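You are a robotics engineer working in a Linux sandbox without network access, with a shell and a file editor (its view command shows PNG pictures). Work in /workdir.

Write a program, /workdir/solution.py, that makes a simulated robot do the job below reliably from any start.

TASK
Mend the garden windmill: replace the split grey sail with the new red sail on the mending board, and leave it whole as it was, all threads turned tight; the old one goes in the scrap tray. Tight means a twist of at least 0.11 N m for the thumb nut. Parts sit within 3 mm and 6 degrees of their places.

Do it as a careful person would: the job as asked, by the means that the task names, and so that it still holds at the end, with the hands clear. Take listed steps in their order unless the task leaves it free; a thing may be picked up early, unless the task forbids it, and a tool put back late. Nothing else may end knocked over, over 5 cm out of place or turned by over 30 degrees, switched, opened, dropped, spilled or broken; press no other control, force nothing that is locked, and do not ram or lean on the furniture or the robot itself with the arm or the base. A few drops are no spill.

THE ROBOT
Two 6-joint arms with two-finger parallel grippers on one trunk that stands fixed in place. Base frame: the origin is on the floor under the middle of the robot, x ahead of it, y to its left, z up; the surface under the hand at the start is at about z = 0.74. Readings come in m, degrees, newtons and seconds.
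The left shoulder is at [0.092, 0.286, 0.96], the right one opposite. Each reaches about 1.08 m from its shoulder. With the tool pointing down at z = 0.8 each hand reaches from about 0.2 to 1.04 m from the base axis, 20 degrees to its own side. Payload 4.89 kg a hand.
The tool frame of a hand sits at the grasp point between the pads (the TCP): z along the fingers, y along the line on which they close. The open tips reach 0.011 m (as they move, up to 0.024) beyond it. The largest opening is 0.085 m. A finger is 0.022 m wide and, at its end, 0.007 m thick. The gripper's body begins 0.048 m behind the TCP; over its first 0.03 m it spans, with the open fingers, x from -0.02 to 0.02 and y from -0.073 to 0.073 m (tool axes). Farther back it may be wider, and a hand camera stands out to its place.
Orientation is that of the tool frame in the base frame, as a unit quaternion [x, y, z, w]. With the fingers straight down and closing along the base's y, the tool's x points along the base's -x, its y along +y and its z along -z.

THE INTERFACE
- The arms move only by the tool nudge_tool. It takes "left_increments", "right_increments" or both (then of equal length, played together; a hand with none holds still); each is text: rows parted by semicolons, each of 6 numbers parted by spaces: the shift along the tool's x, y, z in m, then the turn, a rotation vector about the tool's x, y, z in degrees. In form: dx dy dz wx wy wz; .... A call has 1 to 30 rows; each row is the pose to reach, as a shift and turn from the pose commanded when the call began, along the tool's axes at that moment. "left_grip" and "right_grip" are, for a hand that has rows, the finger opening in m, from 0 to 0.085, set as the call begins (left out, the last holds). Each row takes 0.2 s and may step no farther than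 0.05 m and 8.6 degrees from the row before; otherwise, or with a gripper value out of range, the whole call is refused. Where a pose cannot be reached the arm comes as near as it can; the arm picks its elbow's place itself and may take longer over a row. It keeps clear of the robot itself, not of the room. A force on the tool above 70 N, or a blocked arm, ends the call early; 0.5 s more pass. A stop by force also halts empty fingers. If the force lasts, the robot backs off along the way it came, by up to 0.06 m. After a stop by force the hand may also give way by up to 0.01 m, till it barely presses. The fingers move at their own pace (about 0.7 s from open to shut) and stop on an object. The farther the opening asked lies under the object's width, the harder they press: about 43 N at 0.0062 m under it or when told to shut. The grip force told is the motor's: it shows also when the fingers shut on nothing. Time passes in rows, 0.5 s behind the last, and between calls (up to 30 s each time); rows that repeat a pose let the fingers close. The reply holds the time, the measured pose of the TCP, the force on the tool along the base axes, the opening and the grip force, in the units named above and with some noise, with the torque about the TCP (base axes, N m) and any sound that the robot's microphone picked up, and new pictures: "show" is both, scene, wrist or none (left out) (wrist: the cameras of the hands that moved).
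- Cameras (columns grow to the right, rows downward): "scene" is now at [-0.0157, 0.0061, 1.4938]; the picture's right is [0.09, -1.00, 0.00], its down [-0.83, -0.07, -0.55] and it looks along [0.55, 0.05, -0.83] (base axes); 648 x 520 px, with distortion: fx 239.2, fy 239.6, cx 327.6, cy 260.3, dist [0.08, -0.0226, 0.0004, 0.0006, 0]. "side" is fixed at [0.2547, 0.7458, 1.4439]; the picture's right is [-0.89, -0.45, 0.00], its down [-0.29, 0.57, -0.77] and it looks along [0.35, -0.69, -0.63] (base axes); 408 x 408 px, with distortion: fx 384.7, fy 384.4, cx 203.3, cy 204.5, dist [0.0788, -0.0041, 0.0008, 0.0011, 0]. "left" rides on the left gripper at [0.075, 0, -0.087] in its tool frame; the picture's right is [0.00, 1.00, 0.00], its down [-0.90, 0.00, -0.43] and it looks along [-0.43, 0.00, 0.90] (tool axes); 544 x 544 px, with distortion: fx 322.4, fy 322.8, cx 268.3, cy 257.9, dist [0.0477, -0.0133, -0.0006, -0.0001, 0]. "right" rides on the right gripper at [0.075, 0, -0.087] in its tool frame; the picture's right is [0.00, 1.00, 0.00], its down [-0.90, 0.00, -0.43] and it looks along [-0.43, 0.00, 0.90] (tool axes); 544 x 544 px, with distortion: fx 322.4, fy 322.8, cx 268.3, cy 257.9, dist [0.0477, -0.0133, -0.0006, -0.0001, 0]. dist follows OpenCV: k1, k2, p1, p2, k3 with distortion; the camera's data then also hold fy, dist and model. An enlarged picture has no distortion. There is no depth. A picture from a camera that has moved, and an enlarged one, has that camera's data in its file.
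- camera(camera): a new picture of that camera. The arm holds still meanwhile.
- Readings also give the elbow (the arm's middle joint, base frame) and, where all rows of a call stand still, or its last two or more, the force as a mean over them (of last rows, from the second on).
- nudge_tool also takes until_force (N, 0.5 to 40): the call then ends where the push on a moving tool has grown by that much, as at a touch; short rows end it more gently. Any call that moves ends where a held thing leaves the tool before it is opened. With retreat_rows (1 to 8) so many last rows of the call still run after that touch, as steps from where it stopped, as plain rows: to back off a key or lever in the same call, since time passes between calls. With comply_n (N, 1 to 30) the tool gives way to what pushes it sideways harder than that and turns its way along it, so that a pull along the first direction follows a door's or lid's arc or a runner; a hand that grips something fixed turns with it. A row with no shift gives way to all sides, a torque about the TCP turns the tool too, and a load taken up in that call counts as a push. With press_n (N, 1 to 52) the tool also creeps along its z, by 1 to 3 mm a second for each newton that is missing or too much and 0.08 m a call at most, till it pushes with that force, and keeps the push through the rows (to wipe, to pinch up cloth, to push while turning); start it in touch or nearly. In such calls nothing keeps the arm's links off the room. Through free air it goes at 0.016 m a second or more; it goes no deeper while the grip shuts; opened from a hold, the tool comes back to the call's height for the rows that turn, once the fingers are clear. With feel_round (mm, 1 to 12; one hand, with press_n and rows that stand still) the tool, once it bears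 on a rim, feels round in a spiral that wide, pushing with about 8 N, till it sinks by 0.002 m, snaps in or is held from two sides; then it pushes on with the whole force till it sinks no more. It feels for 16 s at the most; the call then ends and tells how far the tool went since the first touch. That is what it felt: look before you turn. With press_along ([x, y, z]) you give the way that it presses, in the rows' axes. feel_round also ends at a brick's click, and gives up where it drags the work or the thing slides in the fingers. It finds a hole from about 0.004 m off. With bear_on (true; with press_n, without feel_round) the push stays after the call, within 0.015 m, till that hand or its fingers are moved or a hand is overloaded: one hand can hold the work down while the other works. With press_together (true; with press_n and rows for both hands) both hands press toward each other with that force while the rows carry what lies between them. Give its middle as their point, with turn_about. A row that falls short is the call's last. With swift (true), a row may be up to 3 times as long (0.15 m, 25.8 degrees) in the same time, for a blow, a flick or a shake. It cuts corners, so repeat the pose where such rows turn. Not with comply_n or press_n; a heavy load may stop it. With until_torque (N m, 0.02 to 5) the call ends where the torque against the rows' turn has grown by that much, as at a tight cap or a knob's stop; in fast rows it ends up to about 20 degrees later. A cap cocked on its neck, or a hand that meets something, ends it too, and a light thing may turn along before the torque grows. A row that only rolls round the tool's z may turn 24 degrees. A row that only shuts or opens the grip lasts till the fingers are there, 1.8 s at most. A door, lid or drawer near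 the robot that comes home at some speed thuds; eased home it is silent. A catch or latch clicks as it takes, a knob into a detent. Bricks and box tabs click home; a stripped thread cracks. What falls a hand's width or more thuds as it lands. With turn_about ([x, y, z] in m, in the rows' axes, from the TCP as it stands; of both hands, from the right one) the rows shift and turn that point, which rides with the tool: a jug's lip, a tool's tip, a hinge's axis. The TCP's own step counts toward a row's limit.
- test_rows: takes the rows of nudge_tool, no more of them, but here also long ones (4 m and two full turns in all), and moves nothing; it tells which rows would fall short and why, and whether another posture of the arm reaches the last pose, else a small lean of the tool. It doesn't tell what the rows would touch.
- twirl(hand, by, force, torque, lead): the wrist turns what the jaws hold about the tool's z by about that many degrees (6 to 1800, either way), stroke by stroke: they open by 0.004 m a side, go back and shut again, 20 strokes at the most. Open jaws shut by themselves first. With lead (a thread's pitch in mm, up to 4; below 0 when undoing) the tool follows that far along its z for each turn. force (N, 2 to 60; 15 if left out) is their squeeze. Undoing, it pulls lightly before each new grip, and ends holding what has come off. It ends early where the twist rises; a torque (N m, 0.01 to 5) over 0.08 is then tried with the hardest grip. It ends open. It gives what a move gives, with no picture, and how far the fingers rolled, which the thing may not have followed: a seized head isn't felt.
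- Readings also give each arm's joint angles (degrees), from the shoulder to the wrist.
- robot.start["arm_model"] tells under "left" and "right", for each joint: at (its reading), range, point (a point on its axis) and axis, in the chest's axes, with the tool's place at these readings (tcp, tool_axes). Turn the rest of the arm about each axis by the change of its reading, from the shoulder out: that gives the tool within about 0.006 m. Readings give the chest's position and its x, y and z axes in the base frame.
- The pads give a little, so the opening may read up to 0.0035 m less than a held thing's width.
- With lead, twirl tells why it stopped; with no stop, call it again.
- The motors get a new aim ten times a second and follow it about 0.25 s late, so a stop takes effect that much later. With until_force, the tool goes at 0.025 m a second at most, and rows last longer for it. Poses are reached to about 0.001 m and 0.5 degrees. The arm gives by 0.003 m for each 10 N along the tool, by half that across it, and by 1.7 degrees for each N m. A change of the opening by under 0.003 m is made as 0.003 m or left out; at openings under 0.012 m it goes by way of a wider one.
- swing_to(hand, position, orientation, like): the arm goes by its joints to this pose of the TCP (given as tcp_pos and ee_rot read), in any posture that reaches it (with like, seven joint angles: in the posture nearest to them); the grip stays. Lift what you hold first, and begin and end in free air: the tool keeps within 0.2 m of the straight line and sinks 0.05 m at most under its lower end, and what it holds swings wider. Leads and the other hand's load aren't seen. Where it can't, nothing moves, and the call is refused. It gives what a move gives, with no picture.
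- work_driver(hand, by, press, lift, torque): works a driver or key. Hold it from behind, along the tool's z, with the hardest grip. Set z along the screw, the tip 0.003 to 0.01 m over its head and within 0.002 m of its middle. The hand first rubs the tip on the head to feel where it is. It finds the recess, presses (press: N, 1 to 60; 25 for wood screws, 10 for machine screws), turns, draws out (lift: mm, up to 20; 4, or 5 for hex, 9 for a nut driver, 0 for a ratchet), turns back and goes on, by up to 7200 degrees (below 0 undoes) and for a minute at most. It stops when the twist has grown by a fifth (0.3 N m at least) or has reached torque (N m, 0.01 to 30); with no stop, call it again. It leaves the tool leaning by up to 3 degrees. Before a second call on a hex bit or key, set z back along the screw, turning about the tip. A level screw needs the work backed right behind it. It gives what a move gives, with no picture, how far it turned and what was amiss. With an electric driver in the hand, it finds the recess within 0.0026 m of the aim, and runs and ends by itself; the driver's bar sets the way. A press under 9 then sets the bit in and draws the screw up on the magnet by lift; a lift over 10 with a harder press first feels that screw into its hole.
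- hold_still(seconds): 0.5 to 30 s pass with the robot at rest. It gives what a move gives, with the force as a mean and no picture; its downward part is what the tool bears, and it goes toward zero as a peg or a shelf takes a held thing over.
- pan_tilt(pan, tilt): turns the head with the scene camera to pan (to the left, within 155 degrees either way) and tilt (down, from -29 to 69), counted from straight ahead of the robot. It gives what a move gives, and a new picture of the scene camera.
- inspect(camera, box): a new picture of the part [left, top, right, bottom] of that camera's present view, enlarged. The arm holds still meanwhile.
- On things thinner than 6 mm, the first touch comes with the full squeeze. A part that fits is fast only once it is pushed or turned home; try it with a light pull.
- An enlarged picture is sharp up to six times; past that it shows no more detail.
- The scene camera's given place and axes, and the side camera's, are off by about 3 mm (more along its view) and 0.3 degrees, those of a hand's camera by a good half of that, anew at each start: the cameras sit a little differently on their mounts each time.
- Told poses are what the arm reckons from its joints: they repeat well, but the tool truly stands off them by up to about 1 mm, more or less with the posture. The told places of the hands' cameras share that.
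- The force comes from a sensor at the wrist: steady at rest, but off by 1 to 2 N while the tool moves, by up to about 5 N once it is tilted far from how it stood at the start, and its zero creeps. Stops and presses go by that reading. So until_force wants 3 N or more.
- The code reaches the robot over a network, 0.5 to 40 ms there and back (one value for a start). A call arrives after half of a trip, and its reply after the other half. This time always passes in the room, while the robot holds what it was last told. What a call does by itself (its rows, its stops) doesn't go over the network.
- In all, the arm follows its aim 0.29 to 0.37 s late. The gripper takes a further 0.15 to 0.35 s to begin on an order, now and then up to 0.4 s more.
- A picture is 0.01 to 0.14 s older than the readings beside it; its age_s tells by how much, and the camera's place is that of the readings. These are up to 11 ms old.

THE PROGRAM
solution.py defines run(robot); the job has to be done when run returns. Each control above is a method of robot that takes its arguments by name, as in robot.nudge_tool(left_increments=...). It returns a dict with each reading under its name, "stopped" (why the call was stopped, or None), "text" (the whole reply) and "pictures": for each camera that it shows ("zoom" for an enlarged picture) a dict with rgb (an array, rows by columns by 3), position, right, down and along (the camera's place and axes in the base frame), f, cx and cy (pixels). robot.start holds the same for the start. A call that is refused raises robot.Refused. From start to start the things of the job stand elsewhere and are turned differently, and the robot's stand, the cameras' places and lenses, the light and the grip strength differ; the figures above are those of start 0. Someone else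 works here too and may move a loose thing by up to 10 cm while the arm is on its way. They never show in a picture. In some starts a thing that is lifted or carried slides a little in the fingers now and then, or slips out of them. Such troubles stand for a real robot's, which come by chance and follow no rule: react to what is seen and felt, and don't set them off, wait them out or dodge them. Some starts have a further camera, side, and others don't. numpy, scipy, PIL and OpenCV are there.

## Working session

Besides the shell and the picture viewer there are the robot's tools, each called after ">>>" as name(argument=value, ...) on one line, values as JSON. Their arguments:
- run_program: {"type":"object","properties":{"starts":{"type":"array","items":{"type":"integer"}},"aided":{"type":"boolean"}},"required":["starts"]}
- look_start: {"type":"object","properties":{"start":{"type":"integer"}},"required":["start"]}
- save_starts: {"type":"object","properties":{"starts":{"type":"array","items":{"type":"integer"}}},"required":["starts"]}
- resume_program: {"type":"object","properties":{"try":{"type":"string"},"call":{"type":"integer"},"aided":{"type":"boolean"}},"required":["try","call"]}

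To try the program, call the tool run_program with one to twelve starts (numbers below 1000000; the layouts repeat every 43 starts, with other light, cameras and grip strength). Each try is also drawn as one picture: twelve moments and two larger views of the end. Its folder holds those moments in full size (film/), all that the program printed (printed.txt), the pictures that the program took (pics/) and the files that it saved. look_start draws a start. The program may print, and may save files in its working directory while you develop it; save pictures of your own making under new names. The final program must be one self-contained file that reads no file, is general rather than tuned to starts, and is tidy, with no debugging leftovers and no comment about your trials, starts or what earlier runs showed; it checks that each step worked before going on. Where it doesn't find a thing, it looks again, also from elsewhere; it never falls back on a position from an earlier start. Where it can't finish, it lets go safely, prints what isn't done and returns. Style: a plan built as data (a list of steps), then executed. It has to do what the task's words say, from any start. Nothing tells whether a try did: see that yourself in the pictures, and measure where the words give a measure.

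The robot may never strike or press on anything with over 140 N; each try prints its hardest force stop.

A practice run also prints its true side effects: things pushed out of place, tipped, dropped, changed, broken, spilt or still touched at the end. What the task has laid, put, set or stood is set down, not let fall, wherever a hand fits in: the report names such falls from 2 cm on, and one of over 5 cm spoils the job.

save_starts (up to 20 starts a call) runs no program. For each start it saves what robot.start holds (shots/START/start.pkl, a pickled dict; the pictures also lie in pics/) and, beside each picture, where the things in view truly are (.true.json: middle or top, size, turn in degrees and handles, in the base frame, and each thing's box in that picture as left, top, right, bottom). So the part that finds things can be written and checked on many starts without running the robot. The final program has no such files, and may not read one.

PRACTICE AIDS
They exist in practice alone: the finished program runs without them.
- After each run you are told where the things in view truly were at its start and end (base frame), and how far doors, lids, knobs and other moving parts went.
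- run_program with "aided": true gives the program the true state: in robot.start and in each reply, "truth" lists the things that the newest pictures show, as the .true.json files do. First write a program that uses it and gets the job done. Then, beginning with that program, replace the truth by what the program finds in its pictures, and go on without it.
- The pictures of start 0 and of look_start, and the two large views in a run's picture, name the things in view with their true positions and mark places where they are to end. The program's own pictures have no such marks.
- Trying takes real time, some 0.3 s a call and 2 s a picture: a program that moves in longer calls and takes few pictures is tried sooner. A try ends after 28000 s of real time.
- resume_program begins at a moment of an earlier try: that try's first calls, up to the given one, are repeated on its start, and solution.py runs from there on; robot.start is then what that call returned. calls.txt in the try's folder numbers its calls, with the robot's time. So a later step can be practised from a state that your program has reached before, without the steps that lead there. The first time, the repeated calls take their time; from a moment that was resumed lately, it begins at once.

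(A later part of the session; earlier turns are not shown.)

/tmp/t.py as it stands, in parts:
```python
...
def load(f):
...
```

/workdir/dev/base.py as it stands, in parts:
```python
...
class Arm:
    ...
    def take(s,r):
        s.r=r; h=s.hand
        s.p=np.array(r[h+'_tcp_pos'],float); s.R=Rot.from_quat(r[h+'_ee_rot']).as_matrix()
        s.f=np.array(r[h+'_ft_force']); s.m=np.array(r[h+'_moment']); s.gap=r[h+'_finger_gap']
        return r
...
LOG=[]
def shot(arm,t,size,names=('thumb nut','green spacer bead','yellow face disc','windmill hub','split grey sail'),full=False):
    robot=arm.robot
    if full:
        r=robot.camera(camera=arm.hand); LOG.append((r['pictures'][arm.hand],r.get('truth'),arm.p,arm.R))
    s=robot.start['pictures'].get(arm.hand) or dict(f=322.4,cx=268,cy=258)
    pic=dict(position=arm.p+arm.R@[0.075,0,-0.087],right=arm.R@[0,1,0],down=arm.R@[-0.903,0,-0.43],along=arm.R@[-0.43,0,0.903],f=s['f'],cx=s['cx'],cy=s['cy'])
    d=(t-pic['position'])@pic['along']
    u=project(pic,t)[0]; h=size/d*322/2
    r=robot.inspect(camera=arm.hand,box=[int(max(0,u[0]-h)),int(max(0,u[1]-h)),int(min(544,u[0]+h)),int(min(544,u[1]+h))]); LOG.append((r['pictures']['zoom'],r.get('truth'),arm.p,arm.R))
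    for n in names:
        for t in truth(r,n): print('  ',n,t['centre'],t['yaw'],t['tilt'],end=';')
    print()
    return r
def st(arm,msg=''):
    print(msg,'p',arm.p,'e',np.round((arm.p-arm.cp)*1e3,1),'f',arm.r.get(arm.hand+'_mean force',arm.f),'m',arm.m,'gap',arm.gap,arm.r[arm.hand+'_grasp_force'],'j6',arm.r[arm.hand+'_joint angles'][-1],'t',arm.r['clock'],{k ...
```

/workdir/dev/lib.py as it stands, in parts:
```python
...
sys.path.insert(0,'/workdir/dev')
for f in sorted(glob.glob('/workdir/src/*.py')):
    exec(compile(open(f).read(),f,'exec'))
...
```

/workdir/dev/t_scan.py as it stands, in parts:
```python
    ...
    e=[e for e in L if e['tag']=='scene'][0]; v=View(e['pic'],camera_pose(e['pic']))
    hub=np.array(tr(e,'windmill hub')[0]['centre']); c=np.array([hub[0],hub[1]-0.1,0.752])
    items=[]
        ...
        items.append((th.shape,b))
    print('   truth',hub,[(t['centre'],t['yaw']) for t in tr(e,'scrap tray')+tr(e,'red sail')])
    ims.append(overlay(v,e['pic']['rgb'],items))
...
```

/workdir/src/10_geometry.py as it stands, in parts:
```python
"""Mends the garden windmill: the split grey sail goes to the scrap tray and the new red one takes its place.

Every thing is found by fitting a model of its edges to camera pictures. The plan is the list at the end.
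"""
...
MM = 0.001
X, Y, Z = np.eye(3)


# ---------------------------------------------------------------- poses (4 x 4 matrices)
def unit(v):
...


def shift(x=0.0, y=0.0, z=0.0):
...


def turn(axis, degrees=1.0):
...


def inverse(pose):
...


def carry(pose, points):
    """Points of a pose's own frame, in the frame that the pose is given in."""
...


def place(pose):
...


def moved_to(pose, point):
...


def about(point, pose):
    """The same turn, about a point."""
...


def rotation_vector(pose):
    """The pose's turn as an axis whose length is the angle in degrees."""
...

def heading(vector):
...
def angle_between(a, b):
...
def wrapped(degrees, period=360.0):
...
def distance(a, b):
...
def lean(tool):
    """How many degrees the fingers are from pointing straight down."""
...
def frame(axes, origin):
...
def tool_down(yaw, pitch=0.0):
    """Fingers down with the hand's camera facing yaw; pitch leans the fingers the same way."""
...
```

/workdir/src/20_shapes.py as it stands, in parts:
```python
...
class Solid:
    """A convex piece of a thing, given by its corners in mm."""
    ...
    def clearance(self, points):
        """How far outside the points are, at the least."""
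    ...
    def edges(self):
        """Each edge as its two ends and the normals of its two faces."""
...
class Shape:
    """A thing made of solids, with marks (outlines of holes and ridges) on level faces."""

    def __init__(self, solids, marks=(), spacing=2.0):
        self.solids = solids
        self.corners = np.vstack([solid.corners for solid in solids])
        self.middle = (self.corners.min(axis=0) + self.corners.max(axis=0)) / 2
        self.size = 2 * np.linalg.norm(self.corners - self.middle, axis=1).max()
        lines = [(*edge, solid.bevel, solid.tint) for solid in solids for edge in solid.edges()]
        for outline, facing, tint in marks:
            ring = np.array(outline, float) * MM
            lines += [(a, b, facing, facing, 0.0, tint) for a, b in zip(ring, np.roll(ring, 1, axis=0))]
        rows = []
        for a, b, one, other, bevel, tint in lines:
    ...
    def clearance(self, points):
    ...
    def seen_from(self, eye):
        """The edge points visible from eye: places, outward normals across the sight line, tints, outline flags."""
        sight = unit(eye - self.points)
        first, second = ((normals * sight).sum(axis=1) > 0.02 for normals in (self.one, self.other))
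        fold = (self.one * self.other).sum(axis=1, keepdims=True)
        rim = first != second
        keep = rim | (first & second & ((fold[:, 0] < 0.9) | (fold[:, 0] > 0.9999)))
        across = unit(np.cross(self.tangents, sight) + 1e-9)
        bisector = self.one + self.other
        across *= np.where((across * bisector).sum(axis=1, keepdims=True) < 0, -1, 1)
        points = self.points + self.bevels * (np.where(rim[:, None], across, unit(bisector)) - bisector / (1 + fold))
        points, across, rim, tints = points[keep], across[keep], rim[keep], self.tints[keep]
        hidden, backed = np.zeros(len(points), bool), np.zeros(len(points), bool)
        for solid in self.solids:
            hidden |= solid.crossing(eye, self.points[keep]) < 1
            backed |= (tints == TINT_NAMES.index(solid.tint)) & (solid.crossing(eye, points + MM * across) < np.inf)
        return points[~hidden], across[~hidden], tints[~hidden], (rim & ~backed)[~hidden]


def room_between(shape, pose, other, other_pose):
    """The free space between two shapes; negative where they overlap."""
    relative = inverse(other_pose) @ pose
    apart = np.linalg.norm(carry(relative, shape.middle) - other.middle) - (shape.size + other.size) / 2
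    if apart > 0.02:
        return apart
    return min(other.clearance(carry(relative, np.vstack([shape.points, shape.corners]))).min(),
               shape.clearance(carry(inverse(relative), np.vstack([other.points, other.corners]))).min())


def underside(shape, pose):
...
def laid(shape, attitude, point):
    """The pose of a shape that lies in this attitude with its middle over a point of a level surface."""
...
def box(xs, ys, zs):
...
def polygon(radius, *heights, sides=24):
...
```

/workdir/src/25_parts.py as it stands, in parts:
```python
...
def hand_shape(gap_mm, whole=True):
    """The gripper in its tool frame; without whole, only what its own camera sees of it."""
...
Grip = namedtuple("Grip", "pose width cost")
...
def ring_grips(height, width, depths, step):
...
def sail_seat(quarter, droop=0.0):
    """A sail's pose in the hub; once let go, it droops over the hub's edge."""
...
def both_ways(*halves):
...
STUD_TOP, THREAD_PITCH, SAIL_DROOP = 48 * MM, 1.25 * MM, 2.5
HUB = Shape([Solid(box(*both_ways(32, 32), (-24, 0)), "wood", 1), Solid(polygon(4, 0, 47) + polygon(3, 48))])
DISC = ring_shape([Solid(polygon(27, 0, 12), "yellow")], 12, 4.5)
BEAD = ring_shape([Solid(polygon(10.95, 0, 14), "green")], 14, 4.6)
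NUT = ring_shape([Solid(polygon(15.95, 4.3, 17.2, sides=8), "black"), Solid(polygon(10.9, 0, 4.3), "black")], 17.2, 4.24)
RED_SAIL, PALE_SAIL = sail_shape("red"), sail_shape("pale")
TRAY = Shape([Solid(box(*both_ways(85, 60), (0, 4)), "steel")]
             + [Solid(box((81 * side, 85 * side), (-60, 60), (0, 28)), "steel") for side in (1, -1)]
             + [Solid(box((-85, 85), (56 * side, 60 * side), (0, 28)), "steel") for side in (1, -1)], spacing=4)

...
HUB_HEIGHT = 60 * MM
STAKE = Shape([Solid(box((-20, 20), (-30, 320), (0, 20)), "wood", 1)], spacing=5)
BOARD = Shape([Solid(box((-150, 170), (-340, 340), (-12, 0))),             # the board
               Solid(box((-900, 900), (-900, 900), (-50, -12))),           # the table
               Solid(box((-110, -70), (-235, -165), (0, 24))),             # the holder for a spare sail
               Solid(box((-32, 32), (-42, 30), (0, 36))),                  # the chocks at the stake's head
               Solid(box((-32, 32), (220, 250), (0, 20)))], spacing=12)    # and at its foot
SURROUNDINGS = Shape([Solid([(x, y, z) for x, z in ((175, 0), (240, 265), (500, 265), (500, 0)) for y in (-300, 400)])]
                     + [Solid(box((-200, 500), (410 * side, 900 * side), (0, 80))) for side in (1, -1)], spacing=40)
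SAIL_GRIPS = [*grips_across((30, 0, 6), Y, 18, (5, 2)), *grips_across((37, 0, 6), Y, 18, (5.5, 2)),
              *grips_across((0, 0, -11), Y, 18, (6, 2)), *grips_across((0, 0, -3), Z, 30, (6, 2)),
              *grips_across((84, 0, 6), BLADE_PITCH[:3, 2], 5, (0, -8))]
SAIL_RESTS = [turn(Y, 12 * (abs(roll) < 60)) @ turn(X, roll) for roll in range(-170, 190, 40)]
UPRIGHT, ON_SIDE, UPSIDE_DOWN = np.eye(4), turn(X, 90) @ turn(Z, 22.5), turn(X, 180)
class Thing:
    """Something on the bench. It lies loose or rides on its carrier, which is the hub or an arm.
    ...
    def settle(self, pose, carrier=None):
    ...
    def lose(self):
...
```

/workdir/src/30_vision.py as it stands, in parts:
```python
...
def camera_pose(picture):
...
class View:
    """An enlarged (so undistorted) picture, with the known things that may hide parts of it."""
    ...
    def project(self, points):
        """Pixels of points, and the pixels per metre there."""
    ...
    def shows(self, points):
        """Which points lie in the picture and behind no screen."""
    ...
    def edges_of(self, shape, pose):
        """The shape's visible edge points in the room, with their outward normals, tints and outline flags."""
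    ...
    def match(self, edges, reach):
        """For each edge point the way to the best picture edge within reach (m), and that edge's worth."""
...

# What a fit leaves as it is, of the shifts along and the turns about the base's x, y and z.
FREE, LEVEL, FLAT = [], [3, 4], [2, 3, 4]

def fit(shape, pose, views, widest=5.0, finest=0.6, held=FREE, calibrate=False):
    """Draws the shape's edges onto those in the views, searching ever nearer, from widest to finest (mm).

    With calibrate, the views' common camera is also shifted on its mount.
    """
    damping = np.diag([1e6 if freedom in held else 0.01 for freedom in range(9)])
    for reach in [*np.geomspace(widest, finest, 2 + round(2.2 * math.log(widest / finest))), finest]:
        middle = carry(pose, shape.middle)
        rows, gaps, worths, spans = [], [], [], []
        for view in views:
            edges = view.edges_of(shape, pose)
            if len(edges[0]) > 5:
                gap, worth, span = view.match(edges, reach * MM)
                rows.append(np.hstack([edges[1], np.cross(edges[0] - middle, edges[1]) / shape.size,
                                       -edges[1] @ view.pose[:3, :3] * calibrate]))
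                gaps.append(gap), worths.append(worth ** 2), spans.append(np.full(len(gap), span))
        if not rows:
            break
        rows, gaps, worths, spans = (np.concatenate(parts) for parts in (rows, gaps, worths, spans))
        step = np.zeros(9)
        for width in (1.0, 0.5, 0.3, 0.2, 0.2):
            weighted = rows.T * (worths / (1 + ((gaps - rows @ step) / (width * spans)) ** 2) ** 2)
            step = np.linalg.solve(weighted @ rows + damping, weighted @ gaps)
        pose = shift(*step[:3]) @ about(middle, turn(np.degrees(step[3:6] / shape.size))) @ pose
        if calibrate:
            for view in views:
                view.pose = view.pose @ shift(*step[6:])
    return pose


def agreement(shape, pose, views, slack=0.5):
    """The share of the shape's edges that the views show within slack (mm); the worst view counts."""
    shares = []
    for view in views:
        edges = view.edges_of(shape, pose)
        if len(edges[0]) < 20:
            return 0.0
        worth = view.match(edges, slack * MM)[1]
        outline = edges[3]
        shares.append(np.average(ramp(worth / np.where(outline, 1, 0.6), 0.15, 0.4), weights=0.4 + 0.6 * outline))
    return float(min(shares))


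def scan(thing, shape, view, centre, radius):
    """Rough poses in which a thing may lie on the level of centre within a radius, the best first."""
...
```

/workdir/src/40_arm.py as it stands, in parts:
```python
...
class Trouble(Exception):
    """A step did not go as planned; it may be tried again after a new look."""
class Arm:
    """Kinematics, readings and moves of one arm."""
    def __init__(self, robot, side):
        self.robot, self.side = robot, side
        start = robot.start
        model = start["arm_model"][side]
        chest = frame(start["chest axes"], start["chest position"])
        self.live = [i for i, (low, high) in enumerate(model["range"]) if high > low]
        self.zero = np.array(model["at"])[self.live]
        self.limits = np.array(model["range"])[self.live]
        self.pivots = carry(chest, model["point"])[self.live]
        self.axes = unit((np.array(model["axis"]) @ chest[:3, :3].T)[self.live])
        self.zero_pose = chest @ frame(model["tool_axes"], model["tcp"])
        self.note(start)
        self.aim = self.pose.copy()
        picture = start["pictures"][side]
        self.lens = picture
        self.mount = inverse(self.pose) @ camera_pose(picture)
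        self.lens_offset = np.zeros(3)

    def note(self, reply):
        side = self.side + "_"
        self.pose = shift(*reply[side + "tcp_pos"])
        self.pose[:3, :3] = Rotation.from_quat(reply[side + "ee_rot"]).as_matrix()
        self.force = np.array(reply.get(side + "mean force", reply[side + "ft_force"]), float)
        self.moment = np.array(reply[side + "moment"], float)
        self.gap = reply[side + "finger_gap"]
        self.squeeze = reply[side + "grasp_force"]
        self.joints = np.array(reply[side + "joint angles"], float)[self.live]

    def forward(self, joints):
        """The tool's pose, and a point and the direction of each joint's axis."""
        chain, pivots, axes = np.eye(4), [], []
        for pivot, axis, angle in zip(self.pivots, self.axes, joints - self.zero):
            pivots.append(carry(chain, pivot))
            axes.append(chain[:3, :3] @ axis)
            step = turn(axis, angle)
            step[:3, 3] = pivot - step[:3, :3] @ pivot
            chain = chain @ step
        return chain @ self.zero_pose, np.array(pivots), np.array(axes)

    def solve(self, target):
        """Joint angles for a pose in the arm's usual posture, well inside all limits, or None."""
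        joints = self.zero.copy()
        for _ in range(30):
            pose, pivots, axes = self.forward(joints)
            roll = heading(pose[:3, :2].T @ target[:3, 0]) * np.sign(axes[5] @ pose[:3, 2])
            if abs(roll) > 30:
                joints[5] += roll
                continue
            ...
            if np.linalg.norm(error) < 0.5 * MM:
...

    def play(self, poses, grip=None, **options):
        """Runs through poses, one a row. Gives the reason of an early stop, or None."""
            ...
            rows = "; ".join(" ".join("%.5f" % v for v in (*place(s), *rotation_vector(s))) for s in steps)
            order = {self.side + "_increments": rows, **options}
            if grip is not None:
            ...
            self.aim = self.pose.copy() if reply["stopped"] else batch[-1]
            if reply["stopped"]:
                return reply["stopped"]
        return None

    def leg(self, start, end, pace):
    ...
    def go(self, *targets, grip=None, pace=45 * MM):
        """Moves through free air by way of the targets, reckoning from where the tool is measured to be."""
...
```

View /workdir/pics/m.png

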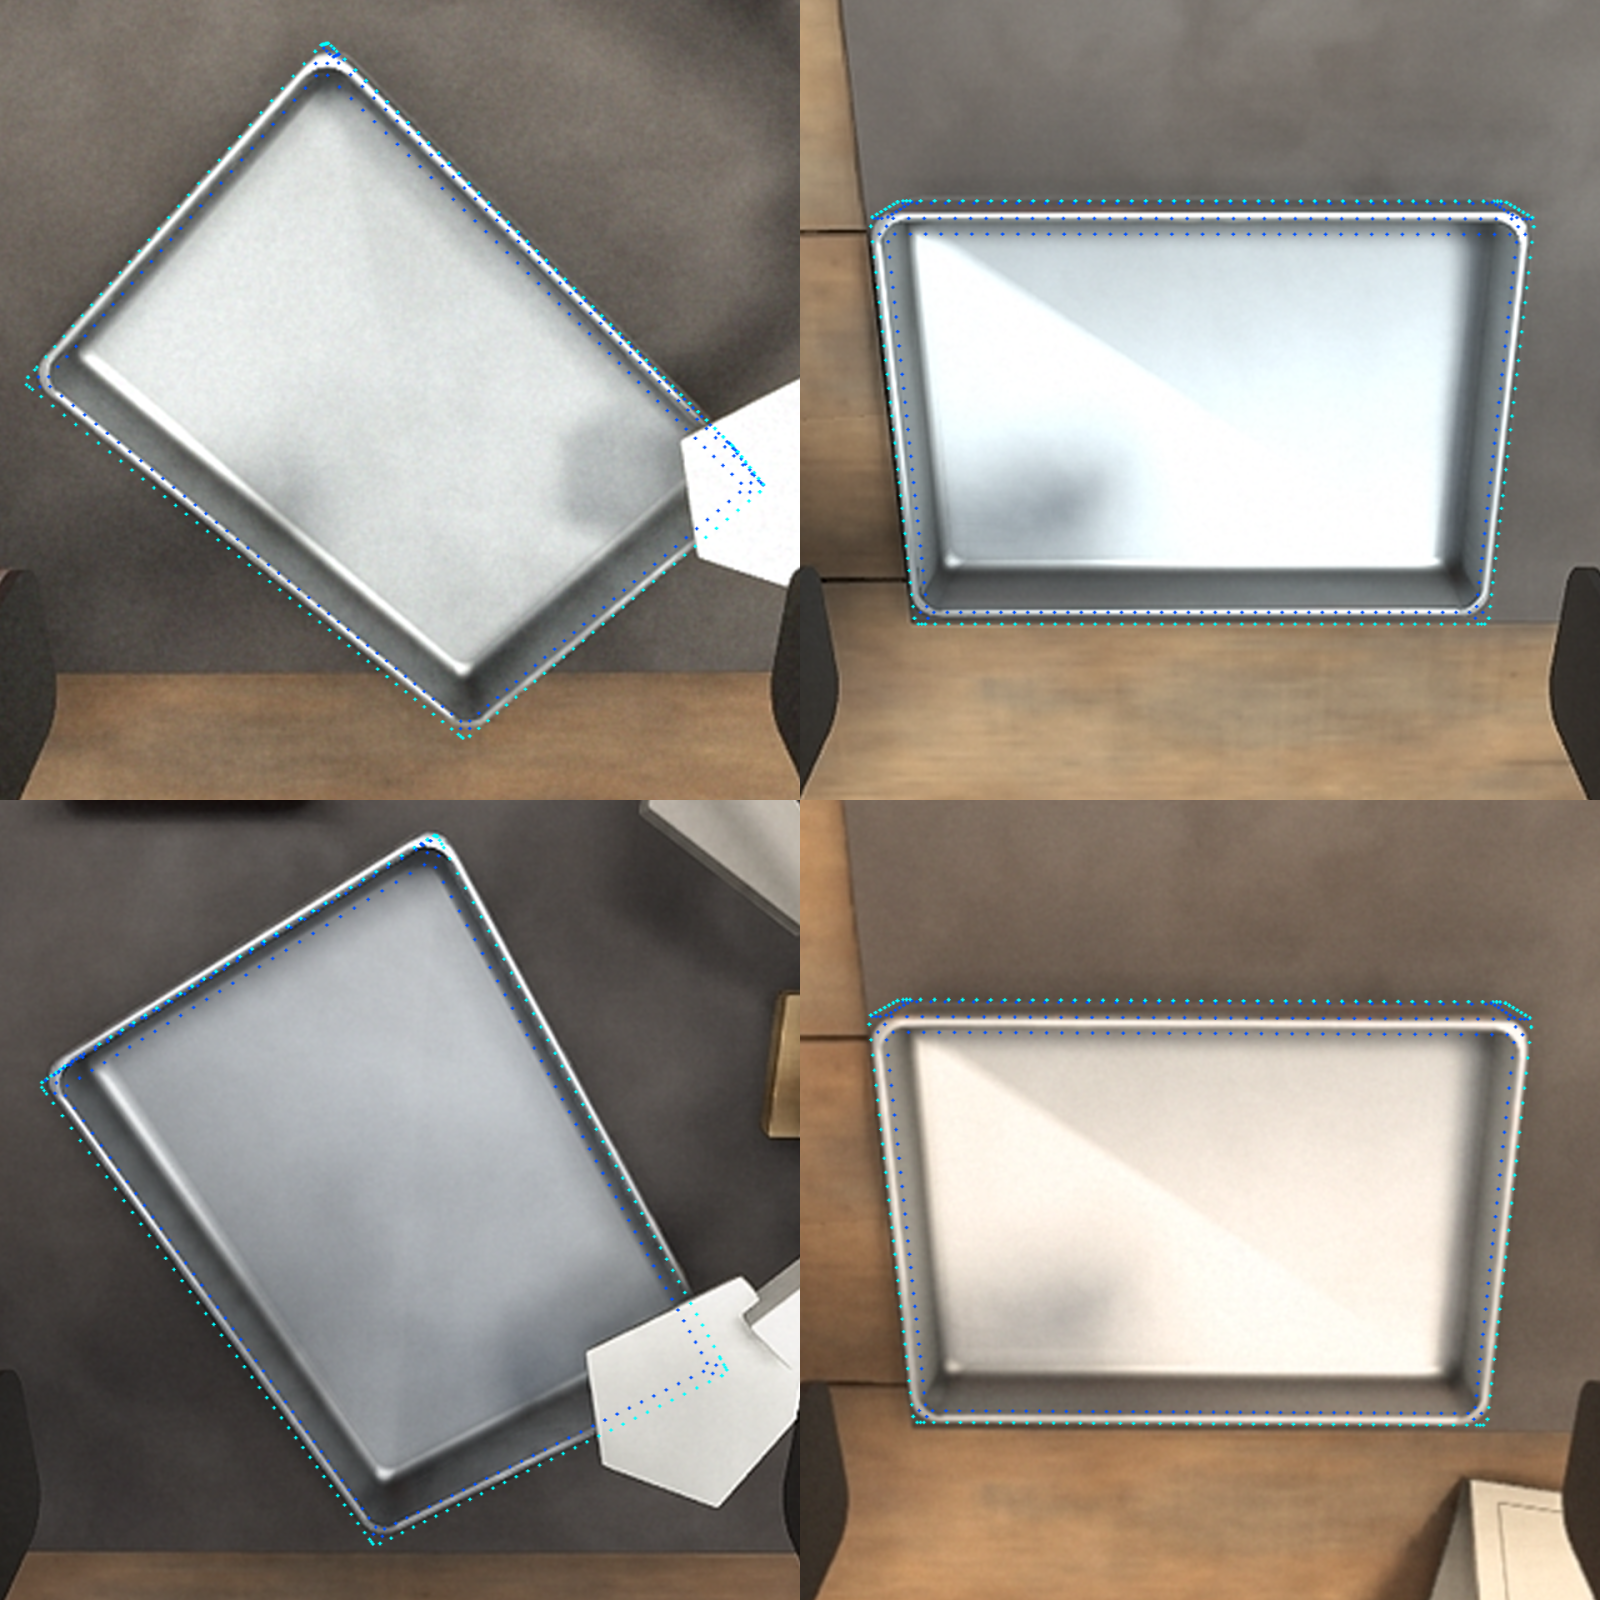

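```bash
cd /workdir && cat runs/008_start0/pics/004_zoom.json; echo; cat runs/008_start0/pics/000_left.json; echo; grep -n "grip\|turned\|pull" runs/006_start0/printed.txt | cut -c1-150 | sed -n 1,12p; tail -5 runs/008_start0/calls.txt | cut -c1-300
```

```text
{"position": [0.525, 0.2542, 1.02], "right": [0.9849, -0.1732, -0.001], "down": [-0.1561, -0.8896, 0.4292], "along": [-0.0753, -0.4226, -0.9032], "f": 988.6, "cx": 272.8, "cy": 272.9, "age_s": 0.052}
{"position": [0.5594, 0.4191, 1.1851], "right": [0.0001, 1.0, 0.0009], "down": [0.9027, -0.0005, 0.4302], "along": [0.4302, 0.0007, -0.9027], "f": 322.4, "cx": 268.3, "cy": 257.9, "fy": 322.8, "dist": [0.0477, -0.0133, -0.0006, -0.0001, 0], "model": "radial", "age_s": 0.038}
2:grip p [0.5096 0.1699 0.8784] e [-0.4 -0.1  0.4] f [0.25, 0.38, 0.48] m [-0.07  0.01 -0.01] gap 0.0296 35.0 j6 -98.7 t 9.7 {"left joints allow a tur
13:turned p [0.5102 0.1698 0.8794] e [ 0.2 -0.2  0.5] f [0.6 0.5 1.2] m [-0.07  0.07 -0.01] gap 0.0296 35.2 j6 171.3 t 25.3 {"left joints allow a turn
15:pull p [0.5098 0.1698 0.8818] e [-0.2 -0.2 -0.1] f [1.11, 0.43, -2.22] m [-0.2   0.18 -0.01] gap 0.0296 35.3 j6 171.1 t 27.9 {"left joints allow a 
17:grip p [0.5097 0.1699 0.8797] e [-0.3 -0.1  0.8] f [0.83, 0.26, 0.76] m [-0.08  0.15  0.  ] gap 0.0296 20.5 j6 -98.6 t 35.9 {"left joints allow a t
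18:turned p [0.5097 0.1696 0.8805] e [-0.3 -0.4  0.6] f [1.4 0.7 0.5] m [-0.11  0.18 -0.03] gap 0.0296 20.7 j6 171.5 t 43.7 {"left joints allow a turn
20:pull p [0.51   0.1699 0.8824] e [ 0.  -0.1 -0.5] f [0.5, 0.44, -2.96] m [-0.18  0.02 -0.01] gap 0.0296 20.3 j6 171.2 t 46.4 {"left joints allow a t
22:grip p [0.5099 0.1701 0.8804] e [-0.1  0.1  0.5] f [0.49, 0.31, 0.31] m [-0.03  0.05  0.  ] gap 0.0296 20.2 j6 -98.5 t 54.3 {"left joints allow a t
23:turned p [0.5099 0.1698 0.8813] e [-0.1 -0.2  0.5] f [1.  0.7 0.7] m [-0.12  0.14 -0.03] gap 0.0296 20.7 j6 171.7 t 62.1 {"left joints allow a turn
25:pull p [0.51   0.1698 0.8835] e [ 0.  -0.2 -0.3] f [0.3, 0.54, -2.51] m [-0.28  0.04 -0.02] gap 0.0296 20.4 j6 171.4 t 64.7 {"left joints allow a t
27:grip p [0.5098 0.1697 0.8814] e [-0.2 -0.3  0.6] f [0.74, 0.33, 0.69] m [-0.04  0.12  0.  ] gap 0.0296 19.6 j6 -98.6 t 72.4 {"left joints allow a t
28:turned p [0.5097 0.1698 0.8821] e [-0.3 -0.2  0.3] f [1.2 0.1 0.6] m [-0.04  0.19 -0.02] gap 0.0296 20.9 j6 171.7 t 80.3 {"left joints allow a turn
30:pull p [0.5097 0.1697 0.8842] e [-0.3 -0.3 -0.6] f [0.86, 0.12, -2.49] m [-0.12  0.15  0.  ] gap 0.0296 20.0 j6 171.4 t 82.9 {"left joints allow a 
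20 36.2 s inspect
21 41.3 s nudge_tool
22 41.3 s inspect
23 44.9 s nudge_tool
24 44.9 s inspect
```

```bash
cd /workdir && python3 - <<'E'
s=open('src/20_shapes.py').read()
s=s.replace('''    """A thing made of solids, with marks (outlines of holes and ridges) on level faces."""

    def __init__(self, solids, marks=(), spacing=2.0):
        self.solids = solids
''','''    """Solids, with marks (outlines of holes) on their faces, and blinds: solids that only hide edges."""

    def __init__(self, solids, marks=(), spacing=2.0, blinds=()):
        self.solids, self.marks, self.blinds = solids, marks, list(blinds)
''')
s=s.replace('''        for solid in self.solids:
            hidden |=''','''        for solid in self.solids + self.blinds:
            hidden |=''')
s=s.replace('''def room_between(''','''def assembled(pieces, blinds):
    """One shape from lists of shapes with their poses."""
    solids, hiding = ([solid.moved(pose) for shape, pose in group for solid in shape.solids] for group in (pieces, blinds))
    marks = [(carry(pose, np.array(outline) * MM) / MM, pose[:3, :3] @ facing, tint)
             for shape, pose in pieces for outline, facing, tint in shape.marks]
    return Shape(solids, marks, blinds=hiding)


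def room_between(''')
open('src/20_shapes.py','w').write(s)

p=open('src/25_parts.py').read()
p=p.replace('''HUB = Shape([Solid(box(*both_ways(32, 32), (-24, 0)), "wood", 1), Solid(polygon(4, 0, 47) + polygon(3, 48))])''',
'''HUB = Shape([Solid(box(*both_ways(32, 32), (-24, 0)), "wood", 1), Solid(polygon(4, 0, 47) + polygon(3, 48))],
            [([(11.6, -9.4, 0), (26.4, -9.4, 0), (26.4, 9.4, 0), (11.6, 9.4, 0)], Z, "wood")])''')
p=p.replace('''TRAY = Shape([Solid(box(*both_ways(85, 60), (0, 4)), "steel")]
             + [Solid(box((81 * side, 85 * side), (-60, 60), (0, 28)), "steel") for side in (1, -1)]
             + [Solid(box((-85, 85), (56 * side, 60 * side), (0, 28)), "steel") for side in (1, -1)], spacing=4)''',
'''TRAY = Shape([Solid(box(*both_ways(84, 59), (0, 4)), "steel")]
             + [Solid(box((81 * side, 84 * side), (-59, 59), (0, 27)), "steel") for side in (1, -1)]
             + [Solid(box((-84, 84), (56 * side, 59 * side), (0, 27)), "steel") for side in (1, -1)], spacing=4)''')
open('src/25_parts.py','w').write(p)

v=open('src/30_vision.py').read()
v=v.replace('''def agreement(shape, pose, views, slack=0.5):
    """The share of the shape's edges that the views show within slack (mm); the worst view counts."""''','''def agreement(shape, pose, views):
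    """The share of the shape's edges that the views show where they should be; the worst view counts."""''')
v=v.replace("view.match(edges, slack * MM)[1]","view.match(edges, max(0.6 * MM, shape.size / 150))[1]")
v=v.replace('''def fit(shape, pose, views, widest=5.0, finest=0.6, held=FREE, calibrate=False):
    """Draws the shape's edges onto those in the views, searching ever nearer, from widest to finest (mm).
''','''def fit(shape, pose, views, widest, held=FREE, calibrate=False):
    """Draws the shape's edges onto those in the views, searching within widest (mm) and then ever nearer.
''')
v=v.replace("for reach in [*np.geomspace(widest, finest, 2 + round(2.2 * math.log(widest / finest))), finest]:","for reach in [*np.geomspace(widest, 0.6, 3 + round(2.2 * math.log(widest))), 0.6]:")
v=v.replace('''# What a fit leaves''','''class Camera:
    """A camera with what is learnt of its errors: offset along its own axes, bias along the base's."""

    def __init__(self, robot, name):
        self.robot, self.name, self.lens = robot, name, robot.start["pictures"][name]
        self.offset, self.bias = np.zeros(3), np.zeros(3)

    def enlarge(self, pose, point, size, screens):
        """A view of what lies within size about a point, for the camera at this pose."""
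        local = carry(inverse(pose), point)
        extent = np.array(self.lens["rgb"].shape[1::-1])
        half = extent / 2 * np.clip(size * self.lens["f"] / local[2] / extent[1], 0.1, 1.0)
        flat = local[:2] / local[2]
        flat = flat * (1 + self.lens.get("dist", [0])[0] * flat @ flat)
        middle = np.clip(flat * self.lens["f"] + (self.lens["cx"], self.lens["cy"]), half, extent - half)
        corners = [int(value) for value in (*(middle - half), *(middle + half))]
        picture = self.robot.inspect(camera=self.name, box=corners)["pictures"]["zoom"]
        return View(picture, shift(*self.bias) @ camera_pose(picture) @ shift(*self.offset), screens)


# What a fit leaves''')
open('src/30_vision.py','w').write(v)

a=open('src/40_arm.py').read()
a=a.replace('''        self.note(start)
        self.aim = self.pose.copy()
        picture = start["pictures"][side]
        self.lens = picture
        self.mount = inverse(self.pose) @ camera_pose(picture)
        self.lens_offset = np.zeros(3)
''','''        self.camera = Camera(robot, side)
        self.note(start)
        self.aim = self.pose.copy()
        self.mount = inverse(self.pose) @ camera_pose(self.camera.lens)
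        self.home = moved_to(tool_down(0), (0.47, 0.55 if side == "left" else -0.48, TABLE + 0.34))
        self.load, self.width = None, 0.0
''')
a=a.replace('''shift(*reply[side + "tcp_pos"])''','''shift(*(reply[side + "tcp_pos"] + self.camera.bias))''')
a=a.replace('''        self.squeeze = reply[side + "grasp_force"]
''','')
a=a.replace('''    def forward(self, joints):''','''    def rest(self):
        self.note(self.robot.hold_still(seconds=0.5))

    def hand(self, whole=True):
        return hand_shape(round(self.gap / MM), whole)

    def forward(self, joints):''')
a=a.replace('''        joints = self.zero.copy()
        for _ in range(30):''','''        if np.linalg.norm(carry(target, -0.24 * Z) - self.pivots[0]) > 0.97:
            return None
        joints = self.zero.copy()
        for _ in range(30):''')
a=a.replace('''    def play(self, poses, grip=None, **options):''','''    def roll_left(self, target, way):
        """How many degrees the wrist can roll on from a pose: way 1 is anticlockwise seen from above."""
        joints = self.solve(target)
        if joints is None:
            return 0.0
        way *= np.sign(self.forward(joints)[2][5] @ Z)
        return self.limits[5, 1] - joints[5] if way > 0 else joints[5] - self.limits[5, 0]

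    def play(self, poses, grip=None, **options):''')
a=a.replace('''            if reply["stopped"]:
                return reply["stopped"]
        return None
''','''            if self.load and abs(self.gap - self.width) > 4 * MM:
                load, self.load = self.load, None
                load.lose()
                raise Trouble("the %s has left the fingers" % load.name)
            if reply["stopped"]:
                return reply["stopped"]
        return None
''')
a+='''
    def home_in(self, target):
        """Goes to a pose nearby as exactly as the arm can."""
        for _ in range(3):
            self.go(target, pace=15 * MM)
            if distance(self.pose, target) < 0.25 * MM:
                return

    def feel(self, target, pace=2 * MM, force=4.0):
        """Creeps toward a pose of the same orientation, and tells whether it met something on the way."""
        self.aim = self.pose.copy()
        points = np.linspace(place(self.pose), place(target), 1 + math.ceil(distance(self.pose, target) / pace + 0.01))
        return bool(self.play([moved_to(target, point) for point in points[1:]], until_force=force))

    def set_gap(self, gap):
        self.play([self.aim] * 3, gap)

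    def grasp(self, width):
        """Shuts the fingers hard, and checks that they hold something of this width."""
        self.set_gap(max(0.0, width - 6.5 * MM))
        if abs(self.gap - width) > 2.5 * MM:
            self.set_gap(self.gap)
            raise Trouble("the %s fingers shut to %.0f mm instead of %.0f" % (self.side, self.gap / MM, width / MM))
        self.width = width

    def stroke(self, axis, degrees, rise=0.0, **options):
        """Turns the tool about the upright line through a point, rising meanwhile."""
        start = self.aim
        centred = np.linalg.norm((place(start) - axis)[:2]) < 0.6 * MM and lean(start) < 0.7
        speeds = [0.3, 0.6] + [1.0] * math.ceil(abs(degrees) / (22.0 if centred else 8.0) - 0.9)
        shares = np.cumsum(speeds) / sum(speeds)
        turned = lambda s: start @ turn(Z, -degrees * s) if centred else about(axis, turn(Z, degrees * s)) @ start
        return self.play([shift(z=rise * s) @ turned(s) for s in shares], **options)

    def tug(self, slack):
        """Pulls up a little, and tells whether the held thing resists; slack is the force with empty fingers."""
        start = self.aim
        self.play([shift(z=2 * MM) @ start] * 4)
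        resists = self.force[2] < slack - 1.5
        self.play([start] * 2)
        return resists
'''
open('src/40_arm.py','w').write(a)
g=open('src/10_geometry.py').read()
g=g.replace("X, Y, Z = np.eye(3)\n","X, Y, Z = np.eye(3)\nTABLE = 0.74  # the table's rough height; the true one follows from the pictures\n")
open('src/10_geometry.py','w').write(g)
E
cat > src/50_bench.py <<'E'


# ---------------------------------------------------------------- what is on the bench, and how to look for it

SEEN = 0.5  # the least agreement with which a thing counts as seen


class Bench:
    """Keeps the poses of all things, moves the hands safely among them and finds them in pictures."""

    def __init__(self, robot):
        self.robot = robot
        self.arms = {side: Arm(robot, side) for side in ("left", "right")}
        self.scene = Camera(robot, "scene")
        self.hub, self.stake = Thing("windmill", HUB), Thing("stake", STAKE)
        self.board, self.surroundings = Thing("board", BOARD), Thing("surroundings", SURROUNDINGS)
        self.tray = Thing("scrap tray", TRAY, period=180)
        self.parts = {
            "nut": Thing("thumb nut", NUT, (UPRIGHT, ON_SIDE, UPSIDE_DOWN), 45, ring_grips(10.7, 29.6, (7, 3), 45), shift(z=39 * MM)),
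            "bead": Thing("green bead", BEAD, (UPRIGHT, ON_SIDE), 15, ring_grips(7, 22, (4, 1, -2), 30), shift(z=25 * MM)),
            "disc": Thing("yellow disc", DISC, (UPRIGHT, ON_SIDE), 15, ring_grips(6, 54, (3.5, 1), 30), shift(z=13 * MM)),
            "old sail": Thing("split grey sail", PALE_SAIL, SAIL_RESTS, 360, SAIL_GRIPS, sail_seat(0)),
            "new sail": Thing("new red sail", RED_SAIL, SAIL_RESTS, 360, SAIL_GRIPS, sail_seat(0))}
        others = [Thing("sail", shape) for shape in (PALE_SAIL, RED_SAIL, PALE_SAIL)]
        self.things = [self.hub, self.stake, self.board, self.surroundings, self.tray, *self.parts.values(), *others]
        self.hub.local = np.eye(4)
        for quarter, sail in enumerate([self.parts["old sail"], *others]):
            sail.settle(sail_seat(quarter, SAIL_DROOP), self.hub)
        for name in ("nut", "bead", "disc"):
            self.parts[name].settle(self.parts[name].seat, self.hub)

    def windmill(self, with_sails):
        """The shape of the hub with what it carries now. The sails sit loosely, so exact fits leave them out."""
        riders = [(thing.shape, thing.local) for thing in self.things if thing.carrier is self.hub]
        sails = [] if with_sails else [rider for rider in riders if rider[0] in (RED_SAIL, PALE_SAIL)]
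        return assembled([(HUB, np.eye(4))] + [rider for rider in riders if not any(rider is sail for sail in sails)], sails)

    def lying(self, besides=None):
        """The things whose places are known and that no hand holds, without one thing and what it carries."""
        return [thing for thing in self.things
                if not (thing.lost or thing.carrier and (thing.carrier is not self.hub or self.hub.lost))
                and thing is not besides and (besides is None or thing.carrier is not besides)]

    def room(self, shape, pose, besides=None):
        things = self.lying(besides)
        if besides is not None and self.surroundings in things:
            if SURROUNDINGS.clearance(carry(inverse(self.surroundings.pose), besides.middle)) < 0.04:
                things.remove(self.surroundings)
        return min(room_between(shape, pose, thing.shape, thing.pose) for thing in things)

    # ---- moving about

    def raised(self, arm, tool):
        """The same pose, at least so high that the hand and its load clear everything on the board."""
        lowest = underside(arm.hand(), tool)
        if arm.load:
            lowest = min(lowest, underside(arm.load.shape, tool @ arm.load.local))
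        return shift(z=max(0.0, self.ceiling - lowest)) @ tool

    @property
    def ceiling(self):
        return TABLE + 0.15 if self.hub.lost else self.hub.pose[2, 3] + STUD_TOP + 22 * MM

    def travel(self, arm, target, grip=None, alone=True):
        """Goes up, across and down; when it is to work alone, the other arm first gets out of the way."""
        if alone:
            self.park(*(other for other in self.arms.values() if other is not arm))
        stops = [stop for stop, end in ((self.raised(arm, arm.pose), arm.pose), (self.raised(arm, target), target))
                 if distance(stop, end) > 2 * MM]
        arm.go(*stops, target, grip=grip)

    def park(self, *arms):
        for arm in arms:
            if distance(arm.pose, arm.home) > 0.02:
                self.travel(arm, arm.home, alone=False)

    # ---- taking pictures

    def screens(self, subject):
        fixed = (self.board, self.surroundings)
        return [(thing.shape, thing.pose) for thing in self.lying(subject) if thing not in fixed]

    def snap(self, arm, subject, point, size):
        """A view from a hand as it stands."""
        held = [(other.load.shape, other.load.pose) for other in self.arms.values() if other.load not in (None, subject)]
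        hands = [(other.hand(whole=other is not arm), other.pose) for other in self.arms.values()]
        return arm.camera.enlarge(arm.pose @ arm.mount, point, size, self.screens(subject) + held + hands)

    def look_round(self, arm, subject, point, size, angles, count):
        """Views of a point from so many of the angles: yaw from the arm's own direction, and pitch."""
        outward, views = unit((point - arm.pivots[0]) * (1, 1, 0)), []
        for yaw, pitch in angles:
            tool = tool_down(heading(outward) + yaw, pitch)
            eye = tool @ arm.mount
            for far, back in itertools.product(max(0.19, 1.15 * size) * np.array([1.0, 1.3]), (0.0, 0.03, 0.06, 0.09)):
                aside = 0.4 * far * eye[:3, 0] * bool(arm.load)
                pose = moved_to(tool, point - far * eye[:3, 2] - place(eye) - back * outward + aside)
                if arm.solve(pose) is not None and underside(arm.hand(), pose) > self.ceiling - 0.045 \
                        and self.room(arm.hand(), pose) > 0.02:
                    self.travel(arm, pose, grip=None if arm.load else 0.085)
                    views.append(self.snap(arm, subject, point, size))
                    break
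            if len(views) == count:
                break
        return views

    def nearest_arm(self, point):
        return min(self.arms.values(), key=lambda arm: np.linalg.norm(point - arm.pivots[0]) - 0.1 * (arm.side == "right"))

    def overviews(self, thing):
        """Wide views to search for a thing, each with the middle and the radius of its ground."""
        self.park(*self.arms.values())
        ground = place(self.board.pose)
        last = ground if thing.local is None else np.r_[thing.middle[:2], ground[2]]
        for centre, size in ((last, 0.3),) * (thing.local is not None) + ((ground, 0.68),):
            yield self.scene.enlarge(camera_pose(self.scene.lens), centre, size, self.screens(thing)), centre, 0.68 * size
        for centre in [last] + [carry(self.board.pose, (0, y, 0)) for y in (-0.25, 0.0, 0.25)]:
            for angles in ((0, -25), (60, 0)):
                for view in self.look_round(self.nearest_arm(centre), thing, centre, 0.3, [angles], 1):
                    yield view, centre, 0.2

    # ---- finding things

    def recognise(self, thing, shape, views, centre, radius, held=FREE):
        """The likeliest poses of a thing that lies about a centre, each with its agreement, the best first."""
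        found = []
        for rough in scan(thing, shape, views[0], centre, radius):
            if np.mean(views[0].shows(carry(rough, shape.points[::8]))) < 0.4:
                continue
            pose = fit(shape, rough, views[:1], max(4.0, shape.size / 16 / MM), held)
            if len(views) > 1:
                pose = fit(shape, pose, views, 8, held)
            apart = all(room_between(shape, pose, *screen) > -6 * MM for screen in self.screens(thing))
            found.append((agreement(shape, pose, views) * apart, pose))
            if len(found) == 8:
                break
        return sorted(found, key=lambda entry: -entry[0])

    def find_windmill(self):
        """Finds the windmill roughly from the head, and the board from the way its stake lies."""
        self.park(*self.arms.values())
        shape = self.windmill(with_sails=True)
        for pan_tilt in (None, (0, 52), (25, 52), (-25, 52)):
            if pan_tilt:
                self.scene.lens = self.robot.pan_tilt(pan=pan_tilt[0], tilt=pan_tilt[1])["pictures"]["scene"]
            eye = camera_pose(self.scene.lens)
            centre = place(eye) + eye[:3, 2] * (TABLE + 0.048 - eye[2, 3]) / eye[2, 2]
            view = self.scene.enlarge(eye, centre, 0.75, ())
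            share, pose = (self.recognise(self.hub, shape, [view], centre, 0.45, LEVEL) or [(0, None)])[0]
            if share > 0.7:
                self.hub.settle(pose)
                view.screens = [(shape, pose)]
                stakes = [moved_to(turn(Z, yaw), place(pose) - HUB_HEIGHT * Z) for yaw in np.arange(0, 360, 1.5)]
                stake = max(stakes, key=lambda stake: np.mean(view.match(view.edges_of(STAKE, stake), 4 * MM)[1]))
                self.stake.settle(fit(STAKE, stake, [view], 5, held=[0, 1] + FLAT))
                for thing in (self.board, self.surroundings) * self.board.lost:
                    thing.settle(self.stake.pose)
                return
        raise Trouble("the windmill is not to be seen")

    def calibrate(self, side):
        """Views the windmill from three sides, which shows where a hand's camera truly sits.

        The left hand's view of the room then counts, and the other cameras are made to agree with it.
        """
        arm = self.arms[side]
        views = self.look_round(arm, self.hub, carry(self.hub.pose, 0.03 * Z), 0.125,
                                ((-75, 0), (0, 25), (75, 0), (-45, 10), (45, 10)), 3)
        shape = self.windmill(with_sails=False)
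        pose = fit(self.windmill(with_sails=True), self.hub.pose, views, 16, LEVEL)
        before = [view.pose for view in views]
        pose = fit(shape, pose, views, 6, LEVEL, calibrate=True)
        if len(views) < 3 or agreement(shape, pose, views) < SEEN:
            self.hub.lose()
            raise Trouble("the %s camera does not show the windmill clearly" % side)
        arm.camera.offset += place(inverse(before[0]) @ views[0].pose)
        moved = place(pose) - place(self.hub.pose)
        if side == "left":
            self.scene.bias += moved
            self.hub.settle(pose)
            for thing in (self.stake, self.board, self.surroundings):
                thing.settle(shift(*moved) @ thing.pose)
        else:
            arm.camera.bias -= moved * (1 if np.linalg.norm(moved) < 6 * MM else Z)
            arm.rest()

    def locate(self, thing):
        """Searches for a loose thing from afar, then measures its pose from two sides."""
        held = FLAT if thing is self.tray else FREE
        for view, centre, radius in self.overviews(thing):
            tried = []
            for height in (0.0, 0.07)[:1 + (thing.local is not None and thing is not self.tray)]:
                for share, rough in self.recognise(thing, thing.shape, [view], centre + height * Z, radius, held):
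                    point = self.on_sight_line(view, carry(rough, thing.shape.middle), centre[2] + height + 0.01)
                    if share > 0.7 and len(tried) < 3 and all(np.linalg.norm(point - other) > 0.03 for other in tried):
                        tried.append(point)
                        if self.confirm(thing, point, held):
                            return
        raise Trouble("the %s is not to be seen" % thing.name)

    @staticmethod
    def on_sight_line(view, point, height):
        eye = place(view.pose)
        return eye + (point - eye) * (height - eye[2]) / (point[2] - eye[2])

    def confirm(self, thing, point, held):
        angles = ((-60, 0), (60, 0), (0, 15), (0, -25))
        views = self.look_round(self.nearest_arm(point), thing, point, thing.shape.size + 0.06, angles, 2)
        found = self.recognise(thing, thing.shape, views, point - 0.01 * Z, 0.04, held) if len(views) == 2 else []
        if found and found[0][0] > SEEN:
            thing.settle(found[0][1])
        return not thing.lost

    def recheck(self, arm, thing):
        """Looks whether a thing still lies where it did, and follows a small shift."""
        shape = self.windmill(with_sails=False) if thing is self.hub else thing.shape
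        view = self.snap(arm, thing, carry(thing.pose, shape.middle), shape.size + 0.02)
        pose = thing.pose
        for widest in (3, 10):
            pose = fit(self.windmill(with_sails=True) if thing is self.hub else shape, pose, [view], widest, FLAT)
            pose = fit(shape, pose, [view], 1.5, FLAT)
            if agreement(shape, pose, [view]) > SEEN:
                thing.settle(pose)
                return view
        thing.lose()
        raise Trouble("the %s is no longer where it was" % thing.name)

    def peek(self, arm, thing, tool):
        """Rechecks a thing from a pose near tool in which the hand's load does not hide it."""
        aside = 0.035 + 0.3 * thing.shape.size
        for (ahead, more), side in itertools.product(((0.06, 0), (0.02, 0.015), (-0.02, 0.025), (-0.06, 0.03)), (1, -1)):
            level = tool_down(heading(-tool[:3, 0]))
            pose = self.raised(arm, moved_to(tool, thing.middle - level[:3, :3] @ (ahead, side * (aside + more), 0)))
            pose = shift(z=0.9 * max(0.0, thing.shape.size - 0.13)) @ pose
            if arm.solve(pose) is not None and self.room(arm.hand(), pose) > 0.012:
                self.travel(arm, pose)
                self.recheck(arm, thing)
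                return

    def see_held(self, thing, arm=None):
        """Measures how a thing sits in the fingers, by its own hand's camera or another's; tells if it could."""
        view = self.snap(arm or thing.carrier, thing, thing.middle, thing.shape.size + 0.025)
        tool = thing.carrier.pose
        pads = carry(tool, 0.018 * Z)
        slides = [np.eye(4)] + [shift(z=-drop * MM) @ about(pads, turn(tool[:3, 1], tip))
                                for drop, tip in itertools.product((0, 5), (0, 10, -10, 22, -22))]
        best = (0.0, None)
        for slide in slides:
            pose = fit(thing.shape, slide @ thing.pose, [view], 5)
            best = max(best, (agreement(thing.shape, pose, [view]), pose), key=lambda entry: entry[0])
            if best[0] > 0.8:
                break
        if best[0] > SEEN:
            thing.settle(best[1], thing.carrier)
        return best[0] > SEEN
E
cat > src/60_hands.py <<'E'


# ---------------------------------------------------------------- taking things and putting them down

PLAY, STANDOFF = 12 * MM, 45 * MM  # how much wider than a thing the fingers open, and from how far they come

# Where a thing may go: poses on a host, how deep it sinks in there, and whether it is a close fit.
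Spot = namedtuple("Spot", "host poses depth fitted most_lean")

# Sideways tries, in mm, for a part that does not drop in at once.
FUMBLES = [(0, 0), (0, 0), (0.7, 0), (-0.7, 0), (0, 0.7), (0, -0.7), (1.4, 0), (-1.4, 0),
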